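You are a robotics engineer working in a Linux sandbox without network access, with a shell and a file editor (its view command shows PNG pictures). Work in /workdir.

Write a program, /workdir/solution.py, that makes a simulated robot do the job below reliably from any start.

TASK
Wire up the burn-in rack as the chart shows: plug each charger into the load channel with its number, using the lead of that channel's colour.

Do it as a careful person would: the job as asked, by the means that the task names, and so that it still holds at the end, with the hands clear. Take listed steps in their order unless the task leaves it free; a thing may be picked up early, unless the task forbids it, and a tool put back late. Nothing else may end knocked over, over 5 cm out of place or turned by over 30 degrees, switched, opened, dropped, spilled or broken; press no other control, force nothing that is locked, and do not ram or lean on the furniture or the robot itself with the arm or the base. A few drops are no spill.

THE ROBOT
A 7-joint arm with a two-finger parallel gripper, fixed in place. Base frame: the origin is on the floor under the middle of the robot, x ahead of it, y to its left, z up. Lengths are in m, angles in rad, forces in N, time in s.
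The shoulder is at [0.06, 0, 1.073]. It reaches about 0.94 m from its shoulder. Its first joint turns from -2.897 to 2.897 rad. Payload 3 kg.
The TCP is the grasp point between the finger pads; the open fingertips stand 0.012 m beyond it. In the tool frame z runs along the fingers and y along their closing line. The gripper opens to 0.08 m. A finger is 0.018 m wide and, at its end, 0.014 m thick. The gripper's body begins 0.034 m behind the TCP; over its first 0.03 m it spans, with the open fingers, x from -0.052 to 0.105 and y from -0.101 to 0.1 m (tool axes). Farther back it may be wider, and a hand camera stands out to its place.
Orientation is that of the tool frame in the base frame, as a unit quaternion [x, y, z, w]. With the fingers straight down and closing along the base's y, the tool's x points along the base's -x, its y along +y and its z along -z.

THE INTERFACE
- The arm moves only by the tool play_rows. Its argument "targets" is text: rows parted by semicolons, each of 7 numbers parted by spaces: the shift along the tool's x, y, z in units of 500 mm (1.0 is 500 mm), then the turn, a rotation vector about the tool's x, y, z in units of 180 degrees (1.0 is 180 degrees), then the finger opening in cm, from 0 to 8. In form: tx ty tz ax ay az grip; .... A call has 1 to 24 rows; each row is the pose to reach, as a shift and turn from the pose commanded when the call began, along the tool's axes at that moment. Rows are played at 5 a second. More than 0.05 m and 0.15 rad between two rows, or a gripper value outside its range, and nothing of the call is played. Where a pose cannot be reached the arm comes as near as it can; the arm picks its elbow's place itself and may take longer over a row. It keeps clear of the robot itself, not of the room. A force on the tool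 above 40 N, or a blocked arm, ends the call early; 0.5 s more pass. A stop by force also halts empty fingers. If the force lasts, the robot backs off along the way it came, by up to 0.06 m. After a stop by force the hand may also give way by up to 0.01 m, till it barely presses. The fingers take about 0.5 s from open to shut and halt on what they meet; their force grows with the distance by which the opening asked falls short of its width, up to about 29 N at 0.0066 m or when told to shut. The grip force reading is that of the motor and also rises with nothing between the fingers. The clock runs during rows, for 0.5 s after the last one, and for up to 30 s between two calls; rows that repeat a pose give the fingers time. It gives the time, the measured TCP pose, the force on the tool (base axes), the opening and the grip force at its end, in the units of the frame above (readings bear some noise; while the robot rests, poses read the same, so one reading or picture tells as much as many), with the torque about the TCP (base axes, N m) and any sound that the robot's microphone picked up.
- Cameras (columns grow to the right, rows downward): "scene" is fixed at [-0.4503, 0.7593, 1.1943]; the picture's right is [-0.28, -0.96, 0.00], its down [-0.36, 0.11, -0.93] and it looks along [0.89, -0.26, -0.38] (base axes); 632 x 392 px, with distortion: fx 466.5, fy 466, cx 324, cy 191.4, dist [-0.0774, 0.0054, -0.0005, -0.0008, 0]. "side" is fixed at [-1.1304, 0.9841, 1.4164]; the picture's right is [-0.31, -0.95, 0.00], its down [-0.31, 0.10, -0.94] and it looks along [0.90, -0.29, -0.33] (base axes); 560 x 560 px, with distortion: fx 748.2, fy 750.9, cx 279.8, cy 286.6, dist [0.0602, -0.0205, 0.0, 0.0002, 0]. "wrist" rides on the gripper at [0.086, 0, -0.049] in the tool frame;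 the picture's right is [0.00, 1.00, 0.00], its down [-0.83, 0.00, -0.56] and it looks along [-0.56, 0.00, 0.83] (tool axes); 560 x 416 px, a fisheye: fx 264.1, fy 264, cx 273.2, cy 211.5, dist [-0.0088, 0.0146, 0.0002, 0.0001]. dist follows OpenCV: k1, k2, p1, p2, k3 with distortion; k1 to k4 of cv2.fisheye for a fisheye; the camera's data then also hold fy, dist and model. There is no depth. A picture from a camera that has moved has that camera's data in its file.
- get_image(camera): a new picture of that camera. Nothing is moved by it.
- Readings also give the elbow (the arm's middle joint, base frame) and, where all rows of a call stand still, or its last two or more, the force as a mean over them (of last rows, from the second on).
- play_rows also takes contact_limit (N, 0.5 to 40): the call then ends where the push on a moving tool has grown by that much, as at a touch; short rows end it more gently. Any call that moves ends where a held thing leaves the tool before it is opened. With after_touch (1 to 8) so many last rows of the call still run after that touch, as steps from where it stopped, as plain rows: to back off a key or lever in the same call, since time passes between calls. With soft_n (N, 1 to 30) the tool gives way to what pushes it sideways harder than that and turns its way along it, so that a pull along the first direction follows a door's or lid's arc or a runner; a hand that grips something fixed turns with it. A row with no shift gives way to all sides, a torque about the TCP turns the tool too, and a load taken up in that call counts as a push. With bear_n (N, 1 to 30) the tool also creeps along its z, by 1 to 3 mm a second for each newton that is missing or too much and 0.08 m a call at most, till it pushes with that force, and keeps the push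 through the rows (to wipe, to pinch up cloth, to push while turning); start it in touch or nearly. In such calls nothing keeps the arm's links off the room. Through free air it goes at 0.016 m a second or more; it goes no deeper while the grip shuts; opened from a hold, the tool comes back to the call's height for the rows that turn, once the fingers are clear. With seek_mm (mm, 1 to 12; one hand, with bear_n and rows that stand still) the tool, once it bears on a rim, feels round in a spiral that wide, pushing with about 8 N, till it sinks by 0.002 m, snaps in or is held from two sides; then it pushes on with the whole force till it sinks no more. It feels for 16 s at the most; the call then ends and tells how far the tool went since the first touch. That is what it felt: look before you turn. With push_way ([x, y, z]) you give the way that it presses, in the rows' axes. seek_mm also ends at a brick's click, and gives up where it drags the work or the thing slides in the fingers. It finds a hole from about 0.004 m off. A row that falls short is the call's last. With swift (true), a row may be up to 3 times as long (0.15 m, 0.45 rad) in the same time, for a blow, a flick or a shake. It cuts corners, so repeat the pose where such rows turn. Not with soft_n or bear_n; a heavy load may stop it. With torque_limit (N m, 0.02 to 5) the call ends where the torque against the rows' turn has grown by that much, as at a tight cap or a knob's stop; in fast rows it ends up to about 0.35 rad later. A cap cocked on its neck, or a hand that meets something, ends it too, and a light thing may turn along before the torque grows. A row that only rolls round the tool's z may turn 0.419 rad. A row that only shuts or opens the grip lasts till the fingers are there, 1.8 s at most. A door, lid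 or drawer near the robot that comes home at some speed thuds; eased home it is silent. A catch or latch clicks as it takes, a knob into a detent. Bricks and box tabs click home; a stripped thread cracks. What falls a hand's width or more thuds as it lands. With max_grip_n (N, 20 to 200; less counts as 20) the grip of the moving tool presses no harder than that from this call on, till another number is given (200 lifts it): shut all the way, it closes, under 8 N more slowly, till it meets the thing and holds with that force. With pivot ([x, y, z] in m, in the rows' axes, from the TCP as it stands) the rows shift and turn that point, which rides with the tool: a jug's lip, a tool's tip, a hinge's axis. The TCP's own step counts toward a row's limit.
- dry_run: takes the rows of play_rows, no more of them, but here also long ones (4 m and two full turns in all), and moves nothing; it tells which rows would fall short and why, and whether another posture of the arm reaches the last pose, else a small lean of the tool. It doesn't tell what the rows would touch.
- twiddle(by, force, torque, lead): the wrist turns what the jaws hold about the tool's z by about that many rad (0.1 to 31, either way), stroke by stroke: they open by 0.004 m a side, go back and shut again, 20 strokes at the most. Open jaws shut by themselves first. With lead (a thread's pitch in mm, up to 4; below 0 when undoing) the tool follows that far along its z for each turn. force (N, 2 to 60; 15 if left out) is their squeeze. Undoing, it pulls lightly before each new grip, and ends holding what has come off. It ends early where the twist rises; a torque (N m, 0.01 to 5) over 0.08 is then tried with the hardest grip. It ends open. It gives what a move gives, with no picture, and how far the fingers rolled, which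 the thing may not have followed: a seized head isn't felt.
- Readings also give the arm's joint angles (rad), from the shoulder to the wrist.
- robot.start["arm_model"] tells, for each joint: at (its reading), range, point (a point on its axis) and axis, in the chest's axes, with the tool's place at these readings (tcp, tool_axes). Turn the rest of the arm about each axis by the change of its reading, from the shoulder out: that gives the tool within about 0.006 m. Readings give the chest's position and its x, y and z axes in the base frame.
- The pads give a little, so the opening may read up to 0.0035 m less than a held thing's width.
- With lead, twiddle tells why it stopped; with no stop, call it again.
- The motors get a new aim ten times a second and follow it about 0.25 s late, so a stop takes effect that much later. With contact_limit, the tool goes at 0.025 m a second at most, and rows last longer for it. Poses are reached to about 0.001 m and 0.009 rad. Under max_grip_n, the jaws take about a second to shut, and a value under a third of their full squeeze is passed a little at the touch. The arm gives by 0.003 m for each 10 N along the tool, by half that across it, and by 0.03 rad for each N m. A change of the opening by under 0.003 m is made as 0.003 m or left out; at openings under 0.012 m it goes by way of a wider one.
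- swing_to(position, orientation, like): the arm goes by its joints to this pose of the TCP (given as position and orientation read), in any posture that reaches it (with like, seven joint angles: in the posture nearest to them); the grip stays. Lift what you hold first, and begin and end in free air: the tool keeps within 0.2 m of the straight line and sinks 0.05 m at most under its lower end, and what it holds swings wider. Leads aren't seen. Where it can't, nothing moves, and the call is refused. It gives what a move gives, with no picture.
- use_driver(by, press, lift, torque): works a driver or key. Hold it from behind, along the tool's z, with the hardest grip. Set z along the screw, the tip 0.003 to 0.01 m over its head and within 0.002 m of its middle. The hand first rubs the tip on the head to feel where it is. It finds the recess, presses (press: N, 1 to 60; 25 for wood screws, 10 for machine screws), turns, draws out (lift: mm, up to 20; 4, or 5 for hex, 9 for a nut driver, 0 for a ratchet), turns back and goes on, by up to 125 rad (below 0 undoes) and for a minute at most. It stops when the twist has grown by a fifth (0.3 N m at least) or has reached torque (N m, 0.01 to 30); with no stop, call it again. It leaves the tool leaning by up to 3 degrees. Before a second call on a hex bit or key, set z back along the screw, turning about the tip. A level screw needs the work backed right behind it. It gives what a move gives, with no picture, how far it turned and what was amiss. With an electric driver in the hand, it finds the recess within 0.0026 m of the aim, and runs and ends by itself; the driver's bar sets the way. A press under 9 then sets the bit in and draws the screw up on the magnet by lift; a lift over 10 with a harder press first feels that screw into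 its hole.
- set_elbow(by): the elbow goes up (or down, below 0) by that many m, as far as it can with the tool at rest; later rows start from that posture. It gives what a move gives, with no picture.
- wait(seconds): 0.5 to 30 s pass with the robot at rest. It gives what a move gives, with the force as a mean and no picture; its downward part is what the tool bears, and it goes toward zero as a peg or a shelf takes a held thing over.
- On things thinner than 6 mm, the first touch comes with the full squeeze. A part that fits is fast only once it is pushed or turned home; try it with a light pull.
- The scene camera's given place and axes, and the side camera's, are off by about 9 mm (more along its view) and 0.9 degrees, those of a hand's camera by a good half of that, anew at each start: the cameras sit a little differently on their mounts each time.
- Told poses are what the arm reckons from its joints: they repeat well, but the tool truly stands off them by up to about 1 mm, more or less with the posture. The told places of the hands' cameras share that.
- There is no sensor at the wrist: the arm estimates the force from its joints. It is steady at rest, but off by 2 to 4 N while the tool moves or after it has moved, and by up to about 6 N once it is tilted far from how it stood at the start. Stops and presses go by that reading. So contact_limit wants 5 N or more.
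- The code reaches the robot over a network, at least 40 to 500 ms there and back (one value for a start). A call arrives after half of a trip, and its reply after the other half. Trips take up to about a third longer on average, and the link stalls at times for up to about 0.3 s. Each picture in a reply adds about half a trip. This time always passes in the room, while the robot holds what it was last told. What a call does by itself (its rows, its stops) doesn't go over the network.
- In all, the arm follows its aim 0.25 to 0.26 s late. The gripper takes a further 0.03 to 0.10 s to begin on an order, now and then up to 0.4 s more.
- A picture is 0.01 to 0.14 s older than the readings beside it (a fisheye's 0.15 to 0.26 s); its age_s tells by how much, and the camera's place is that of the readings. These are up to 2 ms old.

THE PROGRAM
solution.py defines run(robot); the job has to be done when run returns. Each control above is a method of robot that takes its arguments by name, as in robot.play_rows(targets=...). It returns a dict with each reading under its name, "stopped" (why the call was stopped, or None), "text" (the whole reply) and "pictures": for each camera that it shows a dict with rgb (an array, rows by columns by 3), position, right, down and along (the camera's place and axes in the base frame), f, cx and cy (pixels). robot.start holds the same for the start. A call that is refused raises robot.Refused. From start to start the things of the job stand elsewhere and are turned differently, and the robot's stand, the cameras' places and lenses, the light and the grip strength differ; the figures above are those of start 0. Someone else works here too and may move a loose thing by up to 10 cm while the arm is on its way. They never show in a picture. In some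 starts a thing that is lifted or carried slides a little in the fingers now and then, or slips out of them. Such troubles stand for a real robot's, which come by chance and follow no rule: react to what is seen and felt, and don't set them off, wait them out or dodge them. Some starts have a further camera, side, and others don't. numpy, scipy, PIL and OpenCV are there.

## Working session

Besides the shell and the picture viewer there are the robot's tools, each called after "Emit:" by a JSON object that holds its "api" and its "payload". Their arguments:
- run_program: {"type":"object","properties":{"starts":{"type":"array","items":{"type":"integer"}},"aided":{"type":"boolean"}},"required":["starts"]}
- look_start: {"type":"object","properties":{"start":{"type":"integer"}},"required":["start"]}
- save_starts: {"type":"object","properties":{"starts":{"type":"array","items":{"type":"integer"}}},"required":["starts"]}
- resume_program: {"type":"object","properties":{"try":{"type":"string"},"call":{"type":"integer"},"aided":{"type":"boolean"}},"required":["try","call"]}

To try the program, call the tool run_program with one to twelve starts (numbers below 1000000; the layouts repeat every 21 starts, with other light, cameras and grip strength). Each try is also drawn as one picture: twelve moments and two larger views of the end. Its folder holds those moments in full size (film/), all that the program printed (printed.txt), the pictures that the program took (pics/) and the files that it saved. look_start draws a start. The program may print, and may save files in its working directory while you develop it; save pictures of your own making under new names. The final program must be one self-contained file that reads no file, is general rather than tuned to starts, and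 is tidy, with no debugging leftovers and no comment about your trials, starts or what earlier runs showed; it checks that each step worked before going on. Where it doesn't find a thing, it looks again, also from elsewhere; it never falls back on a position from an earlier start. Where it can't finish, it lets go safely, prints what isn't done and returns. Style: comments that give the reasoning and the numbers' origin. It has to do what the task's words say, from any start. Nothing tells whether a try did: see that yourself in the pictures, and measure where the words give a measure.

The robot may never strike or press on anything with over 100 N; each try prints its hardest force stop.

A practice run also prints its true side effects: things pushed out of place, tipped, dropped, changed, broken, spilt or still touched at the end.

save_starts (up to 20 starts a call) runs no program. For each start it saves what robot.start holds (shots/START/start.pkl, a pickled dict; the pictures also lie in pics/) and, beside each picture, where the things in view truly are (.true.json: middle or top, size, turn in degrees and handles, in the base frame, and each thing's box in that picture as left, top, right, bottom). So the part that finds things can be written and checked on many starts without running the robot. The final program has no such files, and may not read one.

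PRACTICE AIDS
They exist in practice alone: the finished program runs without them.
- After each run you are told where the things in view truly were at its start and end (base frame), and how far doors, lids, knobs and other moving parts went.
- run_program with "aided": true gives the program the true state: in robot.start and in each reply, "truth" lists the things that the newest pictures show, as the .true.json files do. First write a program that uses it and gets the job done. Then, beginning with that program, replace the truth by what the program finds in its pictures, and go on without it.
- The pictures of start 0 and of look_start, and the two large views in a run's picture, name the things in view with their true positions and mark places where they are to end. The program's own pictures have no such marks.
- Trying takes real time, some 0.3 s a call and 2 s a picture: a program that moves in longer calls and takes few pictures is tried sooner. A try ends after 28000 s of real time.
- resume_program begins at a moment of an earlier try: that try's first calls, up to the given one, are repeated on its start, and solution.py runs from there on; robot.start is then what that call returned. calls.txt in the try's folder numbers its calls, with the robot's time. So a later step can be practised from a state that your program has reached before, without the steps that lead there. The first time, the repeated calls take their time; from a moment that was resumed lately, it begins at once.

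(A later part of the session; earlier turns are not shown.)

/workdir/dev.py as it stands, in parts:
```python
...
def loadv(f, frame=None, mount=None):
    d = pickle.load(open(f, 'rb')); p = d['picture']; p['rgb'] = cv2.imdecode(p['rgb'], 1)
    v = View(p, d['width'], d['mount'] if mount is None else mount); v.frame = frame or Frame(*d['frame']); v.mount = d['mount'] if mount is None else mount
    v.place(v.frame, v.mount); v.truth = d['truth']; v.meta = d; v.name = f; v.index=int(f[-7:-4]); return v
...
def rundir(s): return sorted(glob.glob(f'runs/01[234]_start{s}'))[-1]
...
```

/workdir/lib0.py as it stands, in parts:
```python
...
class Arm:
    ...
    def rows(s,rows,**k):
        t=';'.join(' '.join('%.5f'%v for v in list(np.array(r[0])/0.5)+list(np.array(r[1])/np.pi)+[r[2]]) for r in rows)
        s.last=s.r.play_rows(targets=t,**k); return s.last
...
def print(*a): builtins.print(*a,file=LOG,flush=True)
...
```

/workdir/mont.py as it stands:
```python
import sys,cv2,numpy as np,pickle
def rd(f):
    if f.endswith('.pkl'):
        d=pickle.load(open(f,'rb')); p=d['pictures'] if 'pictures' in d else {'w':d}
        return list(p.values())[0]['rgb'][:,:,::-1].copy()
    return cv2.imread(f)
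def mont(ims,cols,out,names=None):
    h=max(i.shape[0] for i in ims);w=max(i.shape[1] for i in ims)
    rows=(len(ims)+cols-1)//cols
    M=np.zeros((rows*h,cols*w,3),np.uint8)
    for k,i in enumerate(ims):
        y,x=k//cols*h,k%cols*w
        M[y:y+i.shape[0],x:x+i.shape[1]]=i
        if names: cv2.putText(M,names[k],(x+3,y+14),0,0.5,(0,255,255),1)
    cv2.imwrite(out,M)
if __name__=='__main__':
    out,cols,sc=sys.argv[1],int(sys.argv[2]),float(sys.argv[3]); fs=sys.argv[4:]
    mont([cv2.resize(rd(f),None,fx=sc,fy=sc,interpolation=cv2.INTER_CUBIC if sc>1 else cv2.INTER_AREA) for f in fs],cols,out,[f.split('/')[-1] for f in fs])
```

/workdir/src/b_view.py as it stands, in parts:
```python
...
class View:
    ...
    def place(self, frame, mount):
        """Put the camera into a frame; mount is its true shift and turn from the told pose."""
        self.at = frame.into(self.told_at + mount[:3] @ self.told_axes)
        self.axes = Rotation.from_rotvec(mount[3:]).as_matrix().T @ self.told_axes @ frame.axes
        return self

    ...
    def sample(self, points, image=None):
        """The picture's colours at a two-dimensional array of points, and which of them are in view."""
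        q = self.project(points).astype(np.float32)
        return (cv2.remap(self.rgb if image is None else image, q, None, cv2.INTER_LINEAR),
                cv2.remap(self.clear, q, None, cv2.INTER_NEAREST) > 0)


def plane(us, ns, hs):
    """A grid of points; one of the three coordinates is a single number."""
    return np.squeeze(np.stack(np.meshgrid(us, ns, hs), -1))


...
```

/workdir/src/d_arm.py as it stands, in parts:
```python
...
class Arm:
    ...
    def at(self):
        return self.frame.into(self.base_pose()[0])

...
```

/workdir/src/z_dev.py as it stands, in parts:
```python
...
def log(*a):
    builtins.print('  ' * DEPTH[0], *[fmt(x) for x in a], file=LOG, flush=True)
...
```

View /workdir/start0/pics/000_scene.png

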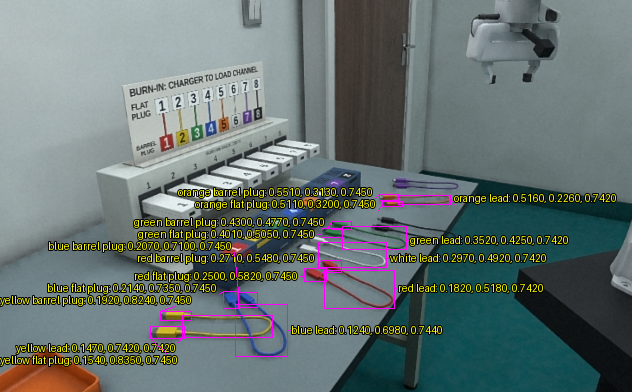

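```bash
cd /workdir; cat > t19.py <<'E'
exec(open('dev.py').read())
ims=[]
for s in range(21):
    V=[loadv(f) for f in sorted(glob.glob(rundir(s)+'/w*.pkl'))]
    fr=V[-1].frame
    for v in V: v.place(fr,V[-1].mount)
    G=plane(np.arange(-0.26,0.26,0.0007),np.arange(0.2,0.1,-0.0007),0.123)
    out=np.zeros(G.shape,np.uint8); best=np.full(G.shape[:2],9.)
    for v in V:
        im,seen=v.sample(G); d=np.linalg.norm(G-v.at,axis=-1)**2/max(v.at[2]-0.123,1e-3); m=seen&(d<best); out[m]=im[m]; best[m]=d[m]
    ims.append(out[:,:,::-1].copy())
mont(ims,2,'v/a.png')
E
python3 t19.py; (python3 t9.py 0 1 2 3 4 5 6 7 8 9 10 > /tmp/a.txt &) ; python3 t9.py 11 12 13 14 15 16 17 18 19 20 | cut -c1-150; sleep 10; cut -c1-150 /tmp/a.txt
```

```text
11 n 16 missing [] misfit 0.04 0.06 0.04 0.06 0.05 0.05 0.05 0.06 0.05 0.05 0.06 0.10 0.04 0.04 0.11 0.09 t 3.9
12 n 16 missing [] misfit 0.05 0.04 0.05 0.05 0.04 0.06 0.04 0.05 0.04 0.05 0.06 0.06 0.04 0.03 0.04 0.04 t 3.8
13 n 16 missing [] misfit 0.05 0.06 0.04 0.04 0.05 0.05 0.04 0.04 0.05 0.10 0.06 0.07 0.04 0.04 0.05 0.05 t 3.7
14 n 16 missing [] misfit 0.06 0.05 0.04 0.06 0.05 0.05 0.05 0.06 0.05 0.06 0.06 0.09 0.04 0.07 0.05 0.05 t 4.2
15 n 16 missing [] misfit 0.05 0.08 0.04 0.05 0.05 0.07 0.04 0.06 0.05 0.05 0.06 0.05 0.04 0.04 0.03 0.04 t 4.2
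16 n 16 missing [] misfit 0.05 0.05 0.03 0.07 0.05 0.06 0.04 0.05 0.05 0.08 0.04 0.06 0.05 0.07 0.07 0.05 t 4.0
17 n 16 missing [] misfit 0.05 0.06 0.04 0.05 0.05 0.05 0.05 0.04 0.04 0.05 0.04 0.06 0.05 0.05 0.05 0.05 t 4.0
18 n 16 missing [] misfit 0.05 0.06 0.04 0.05 0.05 0.05 0.04 0.06 0.05 0.06 0.06 0.06 0.04 0.04 0.05 0.05 t 4.0
   bad (1, 1) [-3.2 -1.   1.5]
19 n 16 missing [] misfit 0.05 0.07 0.06 0.06 0.06 0.08 0.04 0.06 0.05 0.06 0.05 0.06 0.05 0.04 0.05 0.05 t 4.2
20 n 16 missing [] misfit 0.05 0.05 0.04 0.05 0.04 0.05 0.06 0.05 0.04 0.12 0.06 0.07 0.04 0.05 0.05 0.05 t 4.1
[-0.05007392 -0.07444707  0.36108702] [0.8189667  0.55552705 0.6906672 ]
0 n 16 missing [] misfit 0.05 0.07 0.05 0.04 0.06 0.05 0.05 0.09 0.05 0.05 0.04 0.07 0.04 0.06 0.05 0.06 t 3.3
1 n 16 missing [] misfit 0.05 0.04 0.04 0.05 0.04 0.04 0.04 0.05 0.04 0.05 0.05 0.05 0.05 0.08 0.05 0.06 t 3.9
2 n 16 missing [] misfit 0.04 0.06 0.06 0.05 0.06 0.05 0.04 0.04 0.05 0.05 0.05 0.06 0.05 0.05 0.04 0.06 t 3.9
3 n 16 missing [] misfit 0.04 0.05 0.04 0.04 0.05 0.05 0.04 0.04 0.06 0.09 0.05 0.06 0.04 0.03 0.05 0.04 t 3.8
4 n 16 missing [] misfit 0.05 0.05 0.04 0.06 0.06 0.07 0.05 0.05 0.04 0.07 0.06 0.08 0.05 0.04 0.05 0.05 t 3.6
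5 n 16 missing [] misfit 0.05 0.05 0.05 0.05 0.06 0.07 0.04 0.05 0.05 0.09 0.04 0.07 0.02 0.04 0.06 0.05 t 4.0
6 n 16 missing [] misfit 0.04 0.08 0.05 0.06 0.05 0.05 0.05 0.10 0.05 0.05 0.06 0.07 0.06 0.07 0.13 0.16 t 3.8
7 n 16 missing [] misfit 0.05 0.09 0.06 0.05 0.05 0.06 0.05 0.05 0.05 0.05 0.05 0.07 0.04 0.04 0.05 0.05 t 4.1
8 n 16 missing [] misfit 0.06 0.07 0.05 0.03 0.05 0.06 0.05 0.06 0.05 0.06 0.04 0.06 0.05 0.05 0.05 0.05 t 3.9
9 n 16 missing [] misfit 0.04 0.05 0.05 0.05 0.05 0.05 0.05 0.04 0.05 0.06 0.05 0.07 0.04 0.06 0.04 0.06 t 4.2
10 n 16 missing [] misfit 0.05 0.05 0.05 0.05 0.05 0.05 0.04 0.06 0.05 0.06 0.04 0.08 0.06 0.04 0.05 0.05 t 4.3
[-0.0207442  -0.08270543  0.25548107] [0.78666843 0.62137841 0.66384827]
```

View /workdir/v/a.png

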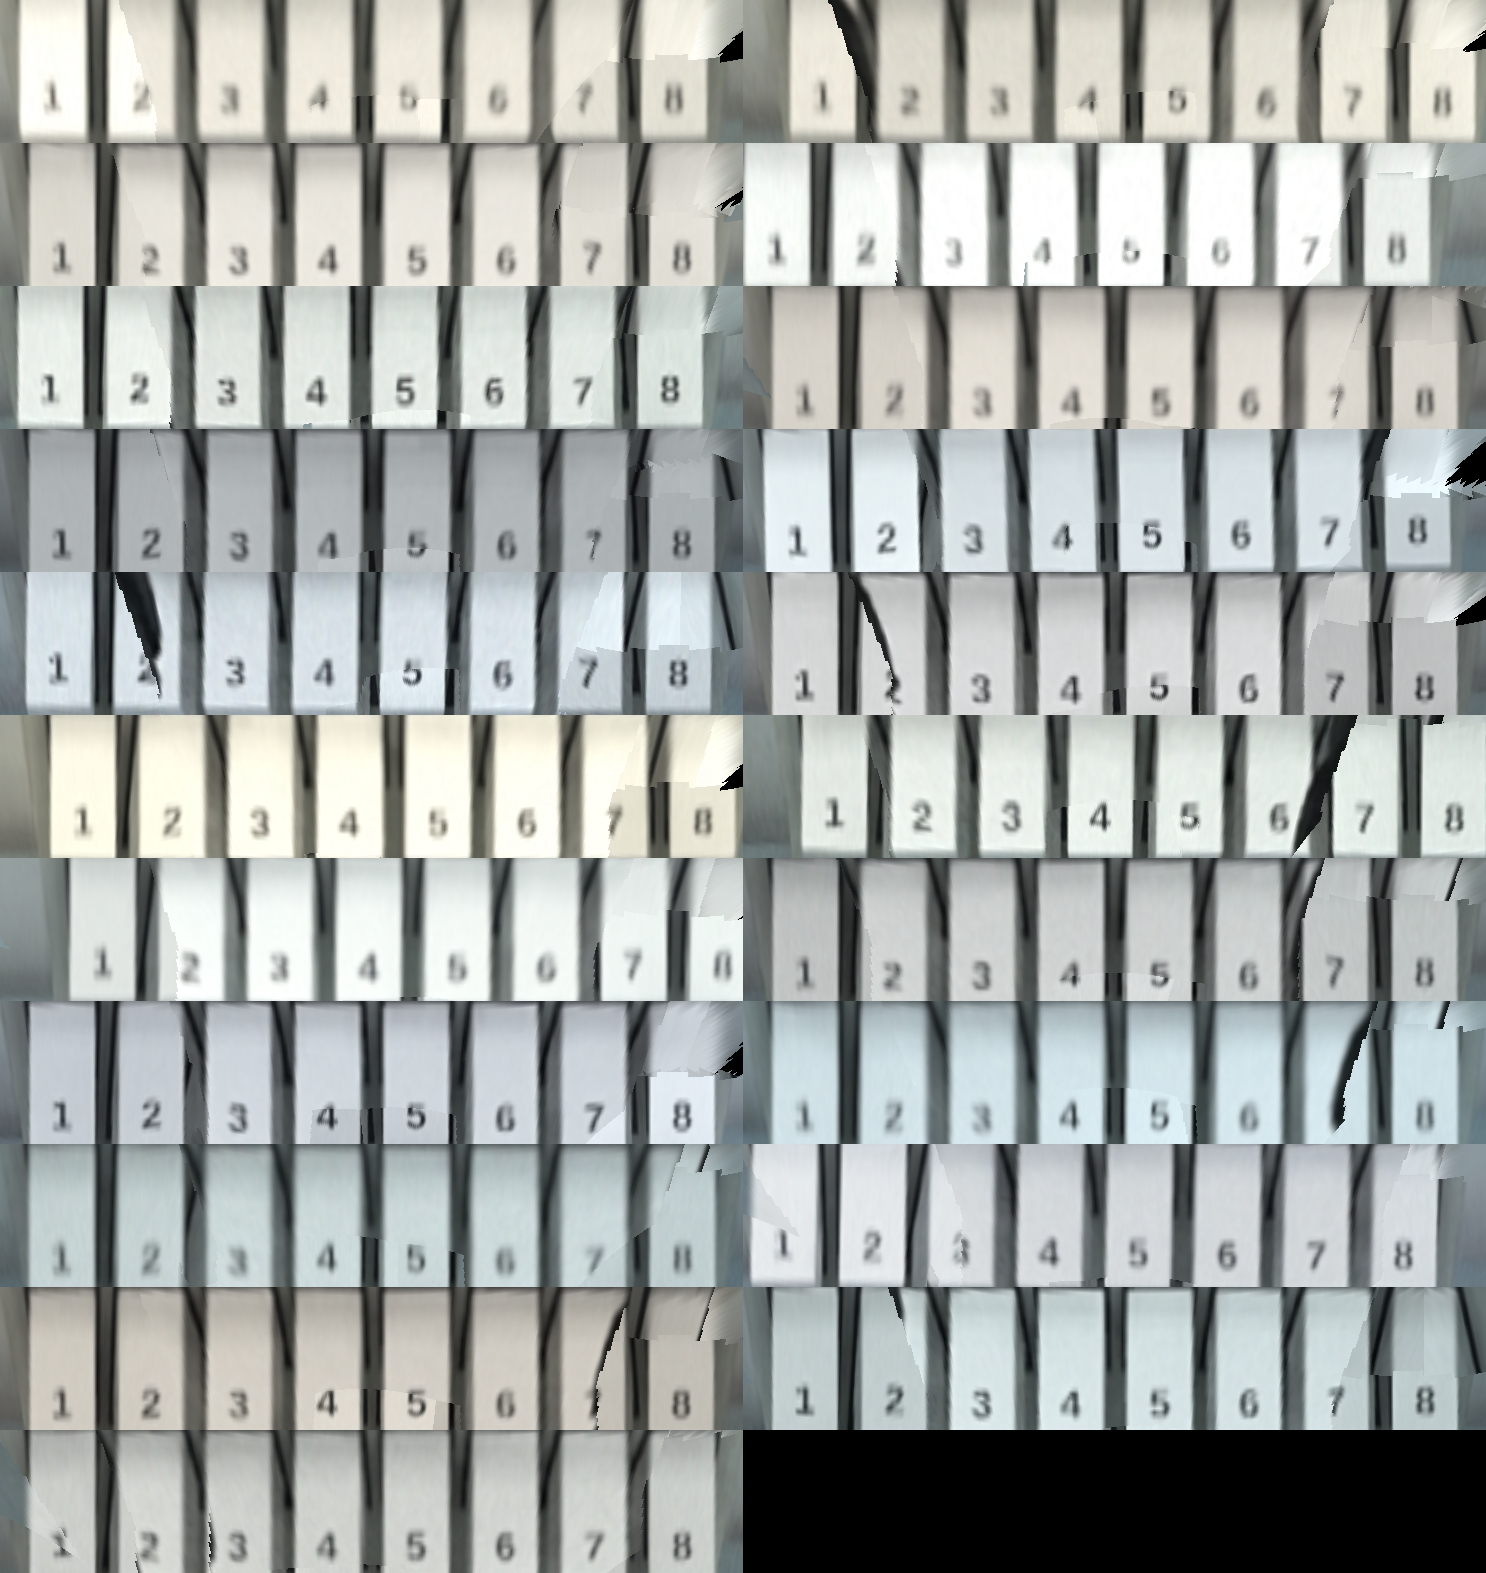

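```bash
cd /workdir; grep -n -A22 '#88 ' runs/016_start0/log.txt | cut -c1-230; echo; grep -n -A20 '#92 ' runs/016_start14/log.txt | cut -c1-230; echo; cat runs/017_start0/log.txt runs/018_start14/log.txt | cut -c1-230
```

```text
209:       #92 t179 3 at [166.0, -174.0, 26.5] miss 0.5 h3.37 t0.00 q7 -3.25 F [0.8, -0.3, 1.3] w 0.023 
210-       #93 t181 8 at [166.3, -174.2, 13.4] miss 0.6 h3.37 t0.00 q7 -3.27 F [0.6, -0.9, 0.2] w 0.023 {'contact_limit': 12}
211-       #94 t183 3 at [166.3, -174.2, 13.7] miss 0.3 h3.37 t0.00 q7 -3.27 F [0.7, -1.0, 0.8] w 0.0101 
212-   < take P(purple barrel [0.166, -0.174, 0.0058] h-2.91 p0.01 m0.08)
213-   #95 t184 5 at [155.4, -120.7, 110.3] miss 0.9 h3.37 t-0.01 q7 -3.20 F [-0.1, 0.2, 0.8] w 0.0101 
214-   #96 t190 24 at [154.4, -65.8, 110.3] miss 1.2 h0.38 t-0.01 q7 -0.38 F [1.4, 0.1, 0.6] w 0.0101 
215-   #97 t191 3 at [154.8, -60.3, 109.0] miss 1.0 h-0.00 t-0.01 q7 -0.04 F [1.2, -0.9, 0.1] w 0.0101 
216-   > push_home 6 1 
217-     #98 t193 7 at [155.5, -28.3, 39.3] miss 0.9 h-0.00 t-0.01 q7 -0.18 F [1.9, -0.1, 0.2] w 0.0101 
218-     #99 t194 3 at [155.0, -27.4, 39.2] miss 0.3 h-0.00 t-0.01 q7 -0.19 F [0.8, -0.3, -0.3] w 0.0101 
219-     #100 t199 24 at [155.5, -18.0, 40.4] miss 9.7 h-0.00 t-0.01 q7 -0.18 F [3.0, -6.2, 2.6] w 0.0101 {'contact_limit': 24} stopped in row 20: the force on the tool changed by as much as was asked; the commanded pose now lies 
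220-     #101 t200 2 at [155.5, -18.0, 40.3] miss 0.7 h-0.00 t-0.01 q7 -0.18 F [3.2, -5.9, 5.2] w 0.0101 
221-     #102 t201 2 at [155.5, -18.0, 40.3] miss 2.0 h-0.00 t-0.00 q7 -0.18 F [2.4, 0.3, 3.1] w 0.0101 
222-     #103 t213 6 at [156.2, -17.5, 40.8] miss 1.0 h0.02 t-0.03 q7 -0.21 F [0.2, -9.1, -0.4] w 0.0101 {'bear_n': 22, 'seek_mm': 4} the tool went since the first touch: [0.0009, -0.0002, 0.0006] stopped in row 6: it sank and bea
223-     #104 t214 2 at [156.3, -17.5, 40.7] miss 1.6 h0.02 t-0.03 q7 -0.21 F [2.8, 2.5, -1.5] w 0.0101 
224-     #105 t215 2 at [156.2, -18.2, 40.8] miss 1.4 h0.02 t-0.03 q7 -0.21 F [1.2, 7.1, -2.5] w 0.0101 
225-     #106 t223 6 at [156.3, -17.5, 41.0] miss 0.7 h0.03 t-0.05 q7 -0.20 F [1.4, -8.6, -0.0] w 0.0101 {'bear_n': 22, 'seek_mm': 8} the tool went since the first touch: [0.0005, 0.0004, 0.0] stopped in row 6: it sank and bears a
226-     #107 t224 2 at [156.3, -17.5, 41.0] miss 1.5 h0.03 t-0.05 q7 -0.20 F [-0.8, 1.9, -1.2] w 0.0101 
227-   < push_home False
228-   #108 t226 8 at [155.0, -60.9, 109.5] miss 1.1 h0.00 t-0.02 q7 -0.02 F [1.3, 1.1, -1.2] w 0.0101 
229-   > put_down [0.166, -0.154, 0.0058] 3.3723 

 look w000 [0.0924, -0.0276, 0.0389] t 212.4
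 #2 t216 12 at [92.8, -20.2, 39.0] miss 0.7 h0.01 t0.07 q7 0.18 F [-1.9, -1.5, -0.4] w 0.0104 
 look w001 [0.0924, -0.0201, 0.0392] t 216.4
 #4 t219 5 at [94.2, -18.3, 39.1] miss 1.9 h0.00 t0.07 q7 0.18 F [0.5, -3.9, 0.6] w 0.0104 
 look w002 [0.0937, -0.0181, 0.0392] t 218.8
 #6 t221 5 at [93.9, -17.3, 39.3] miss 1.5 h0.00 t0.07 q7 0.18 F [0.6, -6.4, 1.7] w 0.0104 
 look w003 [0.0936, -0.0171, 0.0393] t 221.3
 #8 t224 5 at [94.0, -16.1, 39.2] miss 1.3 h0.00 t0.07 q7 0.18 F [-0.1, -8.3, 2.7] w 0.0104 
 look w004 [0.0937, -0.0159, 0.0393] t 223.7
 #10 t226 5 at [94.0, -14.8, 39.0] miss 1.3 h0.00 t0.07 q7 0.18 F [0.4, -13.4, 5.9] w 0.0104 
 look w005 [0.0937, -0.0147, 0.0391] t 226.2
 #12 t229 5 at [94.0, -14.1, 39.0] miss 1.7 h0.00 t0.07 q7 0.18 F [-0.3, -16.2, 5.1] w 0.0104 
 look w006 [0.0937, -0.0139, 0.0393] t 228.7
 #14 t231 5 at [94.2, -12.4, 39.0] miss 0.9 h0.01 t0.07 q7 0.17 F [0.9, -20.5, 6.1] w 0.0104 
 look w007 [0.0939, -0.0122, 0.0391] t 231.1
 #16 t234 5 at [94.2, -12.2, 39.0] miss 2.1 h0.01 t0.06 q7 0.17 F [0.4, -25.1, 7.1] w 0.0104 
 look w008 [0.0937, -0.012, 0.0392] t 233.5
 #18 t236 5 at [94.2, -11.8, 39.0] miss 2.1 h0.01 t0.06 q7 0.16 F [0.5, -32.0, 9.2] w 0.0104 
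 look w009 [0.0938, -0.0116, 0.0393] t 235.9
 look w000 [0.1547, -0.0274, 0.0395] t 194.1
 #2 t197 12 at [155.4, -21.1, 40.2] miss 2.1 h-0.00 t-0.01 q7 -0.18 F [2.4, -8.6, 5.3] w 0.0101 
 look w001 [0.1551, -0.0212, 0.0404] t 197.3
 #4 t199 5 at [155.4, -20.4, 40.2] miss 1.5 h-0.00 t-0.01 q7 -0.18 F [1.2, -11.7, 5.3] w 0.0101 
 look w002 [0.1551, -0.0203, 0.0407] t 199.1
 #6 t201 5 at [155.4, -18.3, 40.3] miss 0.5 h-0.00 t-0.01 q7 -0.18 F [2.3, -12.7, 5.6] w 0.0101 
 look w003 [0.155, -0.0181, 0.0402] t 200.9
 #8 t203 5 at [155.4, -17.6, 40.3] miss 1.7 h-0.00 t-0.01 q7 -0.18 F [2.8, -17.8, 7.4] w 0.0101 
 look w004 [0.1552, -0.0177, 0.0406] t 202.8
 #10 t205 5 at [155.5, -17.3, 40.1] miss 1.9 h-0.00 t-0.01 q7 -0.18 F [2.6, -23.3, 9.1] w 0.0101 
 look w005 [0.1552, -0.0173, 0.0405] t 204.6
 #12 t206 5 at [155.5, -16.8, 39.8] miss 1.9 h-0.00 t-0.02 q7 -0.18 F [4.8, -28.4, 10.4] w 0.0101 
 look w006 [0.1552, -0.0169, 0.0402] t 206.4
 #14 t208 5 at [155.5, -16.3, 39.0] miss 1.9 h0.00 t-0.02 q7 -0.18 F [3.6, -31.2, 9.7] w 0.0101  heard: snap
 look w007 [0.155, -0.0162, 0.0392] t 208.2
```

```bash
cd /workdir; grep -h seek_mm runs/016*/log.txt | sed 's/.*since the first touch//' | cut -c1-260; echo; grep -h -A1 'stopped in row' runs/016_start14/calls.txt | head; head -c 1500 runs/016_start14/calls.txt; echo; grep -h "contact_limit': 24" runs/016*/log.txt | sed 's/stopped in row \([0-9]*\):.*commanded pose[^"]*\(heard.*\)/STOP\1 \2/' | cut -c1-170
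```

```text
: [0.002, 0.0011, 0.0001] stopped in row 6: it sank and bears again, or is held from two sides; the commanded pose is now the measured one
: [0.0004, 0.0003, 0.0] stopped in row 6: it sank and bears again, or is held from two sides; the commanded pose is now the measured one
: [0.0055, 0.0049, 0.0009] heard: snap stopped in row 6: it sank and bears again, or is held from two sides; the commanded pose is now the measured one
: [0.0009, -0.0002, 0.0006] stopped in row 6: it sank and bears again, or is held from two sides; the commanded pose is now the measured one
: [0.0005, 0.0004, 0.0] stopped in row 6: it sank and bears again, or is held from two sides; the commanded pose is now the measured one
: [0.0045, 0.004, 0.0014] stopped in row 6: it sank and bears again, or is held from two sides; the commanded pose is now the measured one
: [-0.0004, 0.0005, 0.0004] stopped in row 6: it sank and bears again, or is held from two sides; the commanded pose is now the measured one
: [0.0009, 0.0001, 0.0016]
: [-0.0001, 0.0004, 0.0003] stopped in row 6: it sank and bears again, or is held from two sides; the commanded pose is now the measured one
: [0.0059, 0.0062, 0.0017] heard: snap stopped in row 6: it sank and bears again, or is held from two sides; the commanded pose is now the measured one
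: [0.0061, 0.0062, 0.0003] heard: snap stopped in row 6: it sank and bears again, or is held from two sides; the commanded pose is now the measured one
: [0.0051, 0.0049, 0.0004] heard: snap stopped in row 6: it sank and bears again, or is held from two sides; the commanded pose is now the measured one

1 2.9 s play_rows
2 3.0 s get_image
3 5.5 s play_rows
4 5.7 s get_image
5 7.6 s play_rows
6 7.7 s get_image
7 10.6 s play_rows
8 10.7 s get_image
9 13.4 s play_rows
10 13.5 s get_image
11 15.4 s play_rows
12 15.5 s get_image
13 18.2 s play_rows
14 18.4 s get_image
15 21.3 s play_rows
16 21.4 s get_image
17 23.3 s play_rows
18 23.4 s get_image
19 26.1 s play_rows
20 26.2 s get_image
21 29.9 s play_rows
22 30.1 s get_image
23 34.6 s play_rows
24 34.7 s get_image
25 39.0 s play_rows
26 39.1 s get_image
27 44.2 s play_rows
28 44.3 s get_image
29 47.1 s play_rows
30 47.2 s get_image
31 49.0 s play_rows
32 51.4 s play_rows
33 52.8 s play_rows
34 56.3 s play_rows
35 58.3 s play_rows
36 61.9 s play_rows
37 63.5 s play_rows
38 64.8 s play_rows
39 68.0 s play_rows
40 69.0 s play_rows
41 70.2 s play_rows
42 76.8 s play_rows
43 77.8 s play_rows
44 79.6 s play_rows
45 80.8 s play_rows
46 83.1 s play_rows
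47 83.2 s get_image
48 88.8 s play_rows
49 90.7 s play_rows
50 90.8 s get_image
51 92.2 s play_rows
52 94.5 s play_rows
53 96.3 s play_rows
54 97.9 s play_rows
55 103.3 s play_rows
56 104.4 s play_rows
57 106.4 s play_rows
58 107.9 s play_rows
59 112.6 s play_rows
60 113.6 s play_rows
61 115.8 s play_rows
62 117.1 s play_rows
63 119.1 s play_rows
64 119.2 s get_image
65 122.6 s play_rows
66 122.7 s get_image
67 127.1 s play_rows
68 127.2 s get_image
69 131.3 s play_rows
70 131.4 s get_image
71 137.2 s play_rows
72 137.3 s get_image
73 139.8 s play_rows
74 139.9 s get_image
75 141.8 s play
     #39 t83 24 at [150.3, 89.2, 122.2] miss 6.6 h-0.00 t0.08 q7 0.23 F [-1.1, -6.1, 2.7] w 0.0151 {'contact_limit': 24} heard: snap stopped in row 23: the force on the t
     #56 t124 24 at [155.9, -17.2, 41.9] miss 7.2 h-0.00 t0.03 q7 0.25 F [-0.8, -1.4, -0.6] w 0.0101 {'contact_limit': 24} heard: snap stopped in row 23: the force on the
     #80 t179 24 at [88.0, 88.8, 122.3] miss 5.1 h-0.00 t0.22 q7 0.29 F [2.7, -16.9, 0.5] w 0.0151 {'contact_limit': 24} heard: snap
     #96 t218 24 at [94.3, -14.1, 39.1] miss 5.4 h0.00 t0.07 q7 0.18 F [0.3, -16.4, 4.2] w 0.0104 {'contact_limit': 24}
     #39 t68 24 at [216.6, 67.9, 124.0] miss 16.0 h-0.00 t0.10 q7 0.19 F [0.4, -1.1, 1.5] w 0.0152 {'contact_limit': 24} stopped in row 13: the force on the tool changed 
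     #59 t113 24 at [217.3, -16.2, 41.6] miss 10.2 h-0.00 t0.04 q7 -0.11 F [4.4, -3.3, 1.4] w 0.0101 {'contact_limit': 24} heard: snap stopped in row 20: the force on the
     #83 t163 24 at [155.1, 77.8, 123.3] miss 5.7 h-0.00 t0.10 q7 0.15 F [3.6, -20.8, 6.0] w 0.0152 {'contact_limit': 24} heard: snap stopped in row 24: the force on the 
     #100 t199 24 at [155.5, -18.0, 40.4] miss 9.7 h-0.00 t-0.01 q7 -0.18 F [3.0, -6.2, 2.6] w 0.0101 {'contact_limit': 24} stopped in row 20: the force on the tool chang
     #193 t402 24 at [156.4, -26.4, 39.5] miss 16.9 h-0.00 t-0.02 q7 0.55 F [1.8, -4.9, 0.4] w 0.0099 {'contact_limit': 24} stopped in row 13: the force on the tool chang
     #228 t480 24 at [155.3, -18.7, 42.0] miss 9.5 h-0.00 t0.00 q7 -0.58 F [1.2, -2.8, 2.9] w 0.0099 {'contact_limit': 24} stopped in row 20: the force on the tool change
     #59 t114 24 at [30.8, 78.0, 122.3] miss 5.7 h-0.00 t0.04 q7 0.76 F [4.2, -20.4, 8.4] w 0.0152 {'contact_limit': 24} heard: snap
     #76 t151 24 at [31.0, -14.0, 37.7] miss 7.7 h0.01 t-0.02 q7 0.88 F [-0.2, -3.2, 3.2] w 0.0104 {'contact_limit': 24} heard: snap stopped in row 21: the force on the t
     #100 t203 24 at [-31.0, 77.9, 123.4] miss 6.1 h0.00 t0.13 q7 0.87 F [2.5, -17.5, 5.3] w 0.0152 {'contact_limit': 24} heard: snap
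     #117 t242 24 at [-31.2, -15.8, 43.0] miss 7.3 h0.00 t-0.01 q7 0.84 F [5.5, -21.9, 7.4] w 0.01 {'contact_limit': 24} heard: snap
     #141 t293 24 at [-217.6, 78.3, 122.9] miss 4.8 h-0.00 t0.14 q7 0.89 F [5.3, -14.7, 4.2] w 0.0152 {'contact_limit': 24} heard: snap
     #158 t332 24 at [-217.4, -15.8, 38.2] miss 6.6 h0.00 t0.03 q7 0.97 F [8.8, -22.5, 8.0] w 0.0104 {'contact_limit': 24} heard: snap stopped in row 24: the force on the
     #182 t382 24 at [-155.2, 78.6, 122.5] miss 6.1 h-0.00 t0.05 q7 0.76 F [7.2, -19.3, 4.4] w 0.0152 {'contact_limit': 24} heard: snap
     #199 t419 24 at [-155.3, -15.4, 39.2] miss 7.5 h-0.00 t0.00 q7 0.81 F [0.6, -3.4, 0.4] w 0.0104 {'contact_limit': 24} heard: snap stopped in row 23: the force on the
     #223 t468 24 at [-93.4, 78.8, 122.6] miss 5.6 h-0.00 t0.06 q7 0.67 F [4.1, -18.0, 3.8] w 0.0152 {'contact_limit': 24} heard: snap
     #39 t67 24 at [216.9, 77.3, 122.5] miss 7.0 h-0.00 t0.06 q7 0.16 F [0.5, -21.7, 5.1] w 0.0152 {'contact_limit': 24} heard: snap stopped in row 24: the force on the t
     #56 t101 24 at [217.3, -19.2, 42.7] miss 10.2 h0.00 t-0.02 q7 -0.06 F [-1.0, -2.7, 2.9] w 0.0101 {'contact_limit': 24} heard: snap stopped in row 20: the force on th
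     #80 t150 24 at [154.9, 76.0, 121.5] miss 7.1 h-0.01 t0.13 q7 0.22 F [1.5, -22.5, 4.0] w 0.0152 {'contact_limit': 24} heard: snap stopped in row 24: the force on the 
     #97 t185 24 at [155.0, -17.5, 40.9] miss 7.1 h-0.00 t0.04 q7 0.00 F [-0.6, 2.3, 0.8] w 0.0101 {'contact_limit': 24} heard: snap stopped in row 23: the force on the t
     #141 t267 24 at [31.0, 78.7, 121.8] miss 4.7 h-0.00 t0.08 q7 0.38 F [3.1, -16.8, 6.4] w 0.0152 {'contact_limit': 24} heard: snap
     #158 t299 24 at [31.2, -26.3, 42.9] miss 16.8 h-0.00 t0.02 q7 0.28 F [-1.1, -1.7, 4.0] w 0.0101 {'contact_limit': 24} stopped in row 13: the force on the tool change
     #185 t352 24 at [93.1, 79.0, 120.7] miss 5.0 h-0.00 t0.13 q7 0.15 F [-1.0, -11.9, 1.7] w 0.0152 {'contact_limit': 24} heard: snap
     #202 t387 24 at [93.2, -15.9, 41.6] miss 5.9 h0.00 t0.01 q7 -0.05 F [2.2, -19.3, 5.5] w 0.0101 {'contact_limit': 24} heard: snap
     #226 t432 24 at [-31.3, 77.2, 123.0] miss 6.0 h-0.01 t0.13 q7 0.19 F [2.4, -20.3, 5.8] w 0.0152 {'contact_limit': 24} heard: snap stopped in row 24: the force on the
     #243 t468 24 at [-31.0, -15.7, 42.0] miss 7.2 h-0.01 t0.01 q7 0.03 F [-0.3, -0.1, 1.0] w 0.0101 {'contact_limit': 24} heard: snap stopped in row 23: the force on the
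     #267 t510 24 at [-217.4, 77.6, 123.2] miss 5.1 h-0.00 t0.16 q7 0.36 F [6.0, -15.8, 5.3] w 0.0152 {'contact_limit': 24} heard: snap
     #284 t546 24 at [-217.3, -16.5, 39.0] miss 6.6 h-0.00 t0.05 q7 0.26 F [-0.3, 0.6, 1.9] w 0.0101 {'contact_limit': 24} heard: snap stopped in row 23: the force on the
     #308 t587 24 at [-93.1, 78.4, 122.1] miss 5.4 h-0.00 t0.08 q7 0.09 F [4.3, -17.0, 2.8] w 0.0152 {'contact_limit': 24} heard: snap
     #325 t620 24 at [-93.0, -24.2, 39.9] miss 15.0 h0.00 t-0.03 q7 -0.08 F [1.4, -5.1, 4.7] w 0.0101 {'contact_limit': 24} stopped in row 13: the force on the tool chang
     #352 t668 24 at [-155.5, 70.1, 122.9] miss 13.4 h-0.00 t0.13 q7 0.19 F [-1.3, -6.4, 3.7] w 0.0152 {'contact_limit': 24} stopped in row 16: the force on the tool chan
     #372 t711 24 at [-155.0, -15.9, 39.0] miss 7.5 h-0.00 t-0.02 q7 0.07 F [2.0, -4.7, 3.6] w 0.0101 {'contact_limit': 24} heard: snap stopped in row 22: the force on th
```

```bash
cd /workdir; cat > t20.py <<'E'
import re,glob,sys,numpy as np
R={0:[],1:[]}
for d in sorted(glob.glob(sys.argv[1])):
    L=open(d+'/log.txt').read().split('\n')
    for i,l in enumerate(L):
        m=re.search(r'> push_home (\d) (\d)',l)
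        if not m: continue
        j=i+1; rows=[]
        while j<len(L) and 'push_home' not in L[j]:
            q=re.search(r"at (\[.*?\]) miss \S+ h(\S+) t(\S+) q7 \S+ F (\[.*?\])",L[j])
            if q: rows.append((np.array(eval(q.group(1))),np.array(eval(q.group(4))),float(q.group(3)),L[j]))
            j+=1
        k=[n for n,r in enumerate(rows) if 'contact_limit' in r[3]]
        if not k: continue
        k=k[0]; dl=rows[-1][0]-rows[k-1][0]
        R[int(m.group(2))].append([*dl,*(rows[-1][1]-rows[k-1][1])])
        if len(sys.argv)>2: print(d[-8:],m.groups(),dl.round(1),(rows[-1][1]-rows[k-1][1]).round(1),len(rows)-k,L[j].strip()[-6:],'t',rows[k-1][2])
for k in R: print(k,len(R[k]),np.mean(R[k],0).round(2),np.std(R[k],0).round(2))
E
python3 t20.py 'runs/016*' v; grep -h "TRUE err" runs/016*/log.txt | cut -c1-120 | head -30
```

```text
6_start0 ('6', '0') [ 1.7 12.6  0.4] [-0.5 -0.6  2.9] 2 e True t 0.08
6_start0 ('6', '1') [ 1.  12.   0.4] [-0.6 -0.1  0.3] 2 e True t 0.04
6_start0 ('5', '0') [ 1.4 14.1 -1.1] [ 2.5 -1.1 -2.8] 2 e True t 0.24
6_start0 ('5', '1') [ 1.7 16.1  0.9] [ 1.7  4.7 -0.8] 8  False t 0.07
_start14 ('7', '0') [ 0.4 11.8  1.7] [ 1.2  3.  -0.7] 5 e True t 0.1
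_start14 ('7', '1') [-0.1  8.8 -0.1] [ 0.2 -0.4  0.6] 2 e True t 0.05
_start14 ('6', '0') [-0.3 11.   0.7] [ 0.4  8.7 -2.3] 2 e True t 0.1
_start14 ('6', '1') [1.3 9.9 1.8] [-1.6  2.2 -0.9] 8  False t -0.01
_start14 ('6', '1') [-0.9  9.3  3.6] [-0.2  3.9 -1.9] 8  False t -0.02
_start14 ('6', '1') [ 0.2 10.6  3.3] [ 0.8  2.  -0.4] 8  False t 0.0
6_start2 ('4', '0') [ 0.2 13.4  1.2] [ 0.6 -4.1  3.5] 2 e True t 0.06
6_start2 ('4', '1') [-0.2 11.4  0.3] [ 0.4 -3.1  5.5] 2 e True t -0.03
6_start2 ('3', '0') [-0.2 12.9  0.8] [ 0.7 -3.7  3.4] 2 e True t 0.13
6_start2 ('3', '1') [-0.3 11.6 -0.1] [ 3.9 -8.   3.5] 2 e True t -0.0
6_start2 ('0', '0') [-0.3 14.2  0.7] [ 0.5 -3.7  3.2] 2 e True t 0.14
6_start2 ('0', '1') [-0.2  9.7  0.7] [-5.5  9.  -2.7] 2 e True t 0.04
6_start2 ('1', '0') [ 0.1 12.8  0.1] [-1.7 -2.1 -0.5] 2 e True t 0.06
6_start2 ('1', '1') [ 0.  11.5  0.4] [ 1.  -1.9  0.9] 2 e True t 0.01
6_start2 ('2', '0') [-0.3 13.4  0.3] [ 2.9 -4.2  1.1] 2 e True t 0.06
6_start5 ('7', '0') [ 0.9  8.6 -0.6] [-0.3  8.8 -2.7] 2 e True t 0.07
6_start5 ('7', '1') [-0.3  8.8  0.3] [ 0.8 -1.3 -0.4] 2 e True t -0.02
6_start5 ('6', '0') [ 0.3  7.9 -0.5] [-0.4  8.6 -2. ] 2 e True t 0.14
6_start5 ('6', '1') [ 0.4 12.   0.9] [ 1.5 -0.2 -0.1] 2 e True t 0.04
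6_start5 ('4', '0') [-0.2 14.2  1. ] [ 0.9 -0.6  3.6] 2 e True t 0.08
6_start5 ('4', '1') [-0.9 10.9  2.5] [ 0.   3.9 -2.8] 5 e True t 0.02
6_start5 ('5', '0') [ 0.2 14.1 -1.4] [ 0.8 -6.3 -1.6] 2 e True t 0.14
6_start5 ('5', '1') [ 0.6 13.  -0.6] [ 1.2 -3.6 -0.3] 2 e True t 0.03
6_start5 ('3', '0') [ 0.2 10.5 -0.2] [0.1 8.5 2.3] 2 e True t 0.14
6_start5 ('3', '1') [ 0.1 11.9  1.3] [0.1 0.7 1.3] 2 e True t 0.02
6_start5 ('0', '0') [-0.7 13.9  0. ] [ 0.5 -0.4  1.6] 2 e True t 0.17
6_start5 ('0', '1') [ 0.  12.4  0.5] [ 1.1 -1.3  0.6] 2 e True t 0.05
6_start5 ('2', '0') [ 0.  13.6  0. ] [ 1.5 -3.8  0.3] 2 e True t 0.09
6_start5 ('2', '1') [ 0.3 12.6  1.3] [-1.2  2.5 -0.5] 5 e True t -0.02
6_start5 ('1', '0') [ 0.1 14.2  0.8] [-0.1  0.5 -0.1] 5 e True t 0.14
6_start5 ('1', '1') [ 0.1 11.6  1.3] [-0.4 -0.9 -2.4] 2 e True t -0.02
0 17 [ 0.21 12.54  0.23  0.56  0.44  0.54] [0.6  1.91 0.8  1.07 5.02 2.27]
1 18 [ 0.16 11.34  1.04  0.18  0.45 -0.03] [0.65 1.7  1.11 1.82 3.65 2.01]
     TRUE err [0.6, -0.1, 0.7] pitch 0.0271 0.0 offset [-0.0001, -0.0, 0.0097]
     TRUE err [0.3, -0.0, 1.0] pitch 0.046 0.0 offset [-0.0006, -0.0, 0.0091]
     TRUE err [-2.3, 0.3, 1.5] pitch 0.0293 0.0 offset [0.0024, 0.0, 0.0065]
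     TRUE err [0.8, 0.1, 0.8] pitch 0.0691 0.0 offset [0.0005, -0.0, 0.0107]
     TRUE err [-1.6, 0.3, 0.4] pitch 0.0033 0.0 offset [0.0, -0.0, 0.0117]
     TRUE err [1.2, -0.1, 0.8] pitch 0.0615 0.0 offset [0.0, -0.0, 0.0104]
     TRUE err [-0.7, 0.2, 0.7] pitch -0.0397 0.0698 offset [0.0001, -0.0, 0.0062]
     TRUE err [0.3, -0.1, 0.8] pitch 0.038 0.0 offset [-0.0, 0.0, 0.0101]
     TRUE err [-1.2, -0.3, 0.7] pitch -0.0078 0.0 offset [0.0003, -0.0, 0.0076]
     TRUE err [0.4, 0.1, 0.0] pitch 0.0399 0.0 offset [0.0, -0.0, 0.0106]
     TRUE err [1.0, 0.1, -0.9] pitch 0.0465 0.0 offset [0.0005, 0.0, 0.0106]
     TRUE err [0.9, -0.4, 0.4] pitch 0.0216 0.0 offset [-0.0001, 0.0, 0.0089]
     TRUE err [-1.9, -0.1, 0.8] pitch 0.0744 0.0 offset [-0.0008, -0.0, 0.011]
     TRUE err [0.6, 0.2, -1.0] pitch 0.0574 0.0 offset [-0.0004, -0.0, 0.0111]
     TRUE err [-1.2, 0.2, 0.7] pitch -0.0186 0.0175 offset [0.0002, 0.0, 0.0098]
     TRUE err [0.6, 0.3, -0.4] pitch 0.0318 0.0 offset [-0.0003, -0.0, 0.0113]
     TRUE err [-0.9, 0.0, 0.5] pitch -0.0519 0.0524 offset [-0.0004, -0.0, 0.0073]
     TRUE err [0.6, 0.5, -0.3] pitch 0.0163 0.0 offset [-0.0002, -0.0, 0.0103]
     TRUE err [-1.4, -0.0, -0.4] pitch 0.0148 0.0349 offset [-0.0003, 0.0, 0.0079]
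     TRUE err [0.6, 0.0, -0.5] pitch 0.0562 0.0 offset [-0.0002, 0.0, 0.0104]
     TRUE err [-1.5, 0.8, 0.2] pitch 0.0219 0.0175 offset [-0.0002, -0.0, 0.0072]
```

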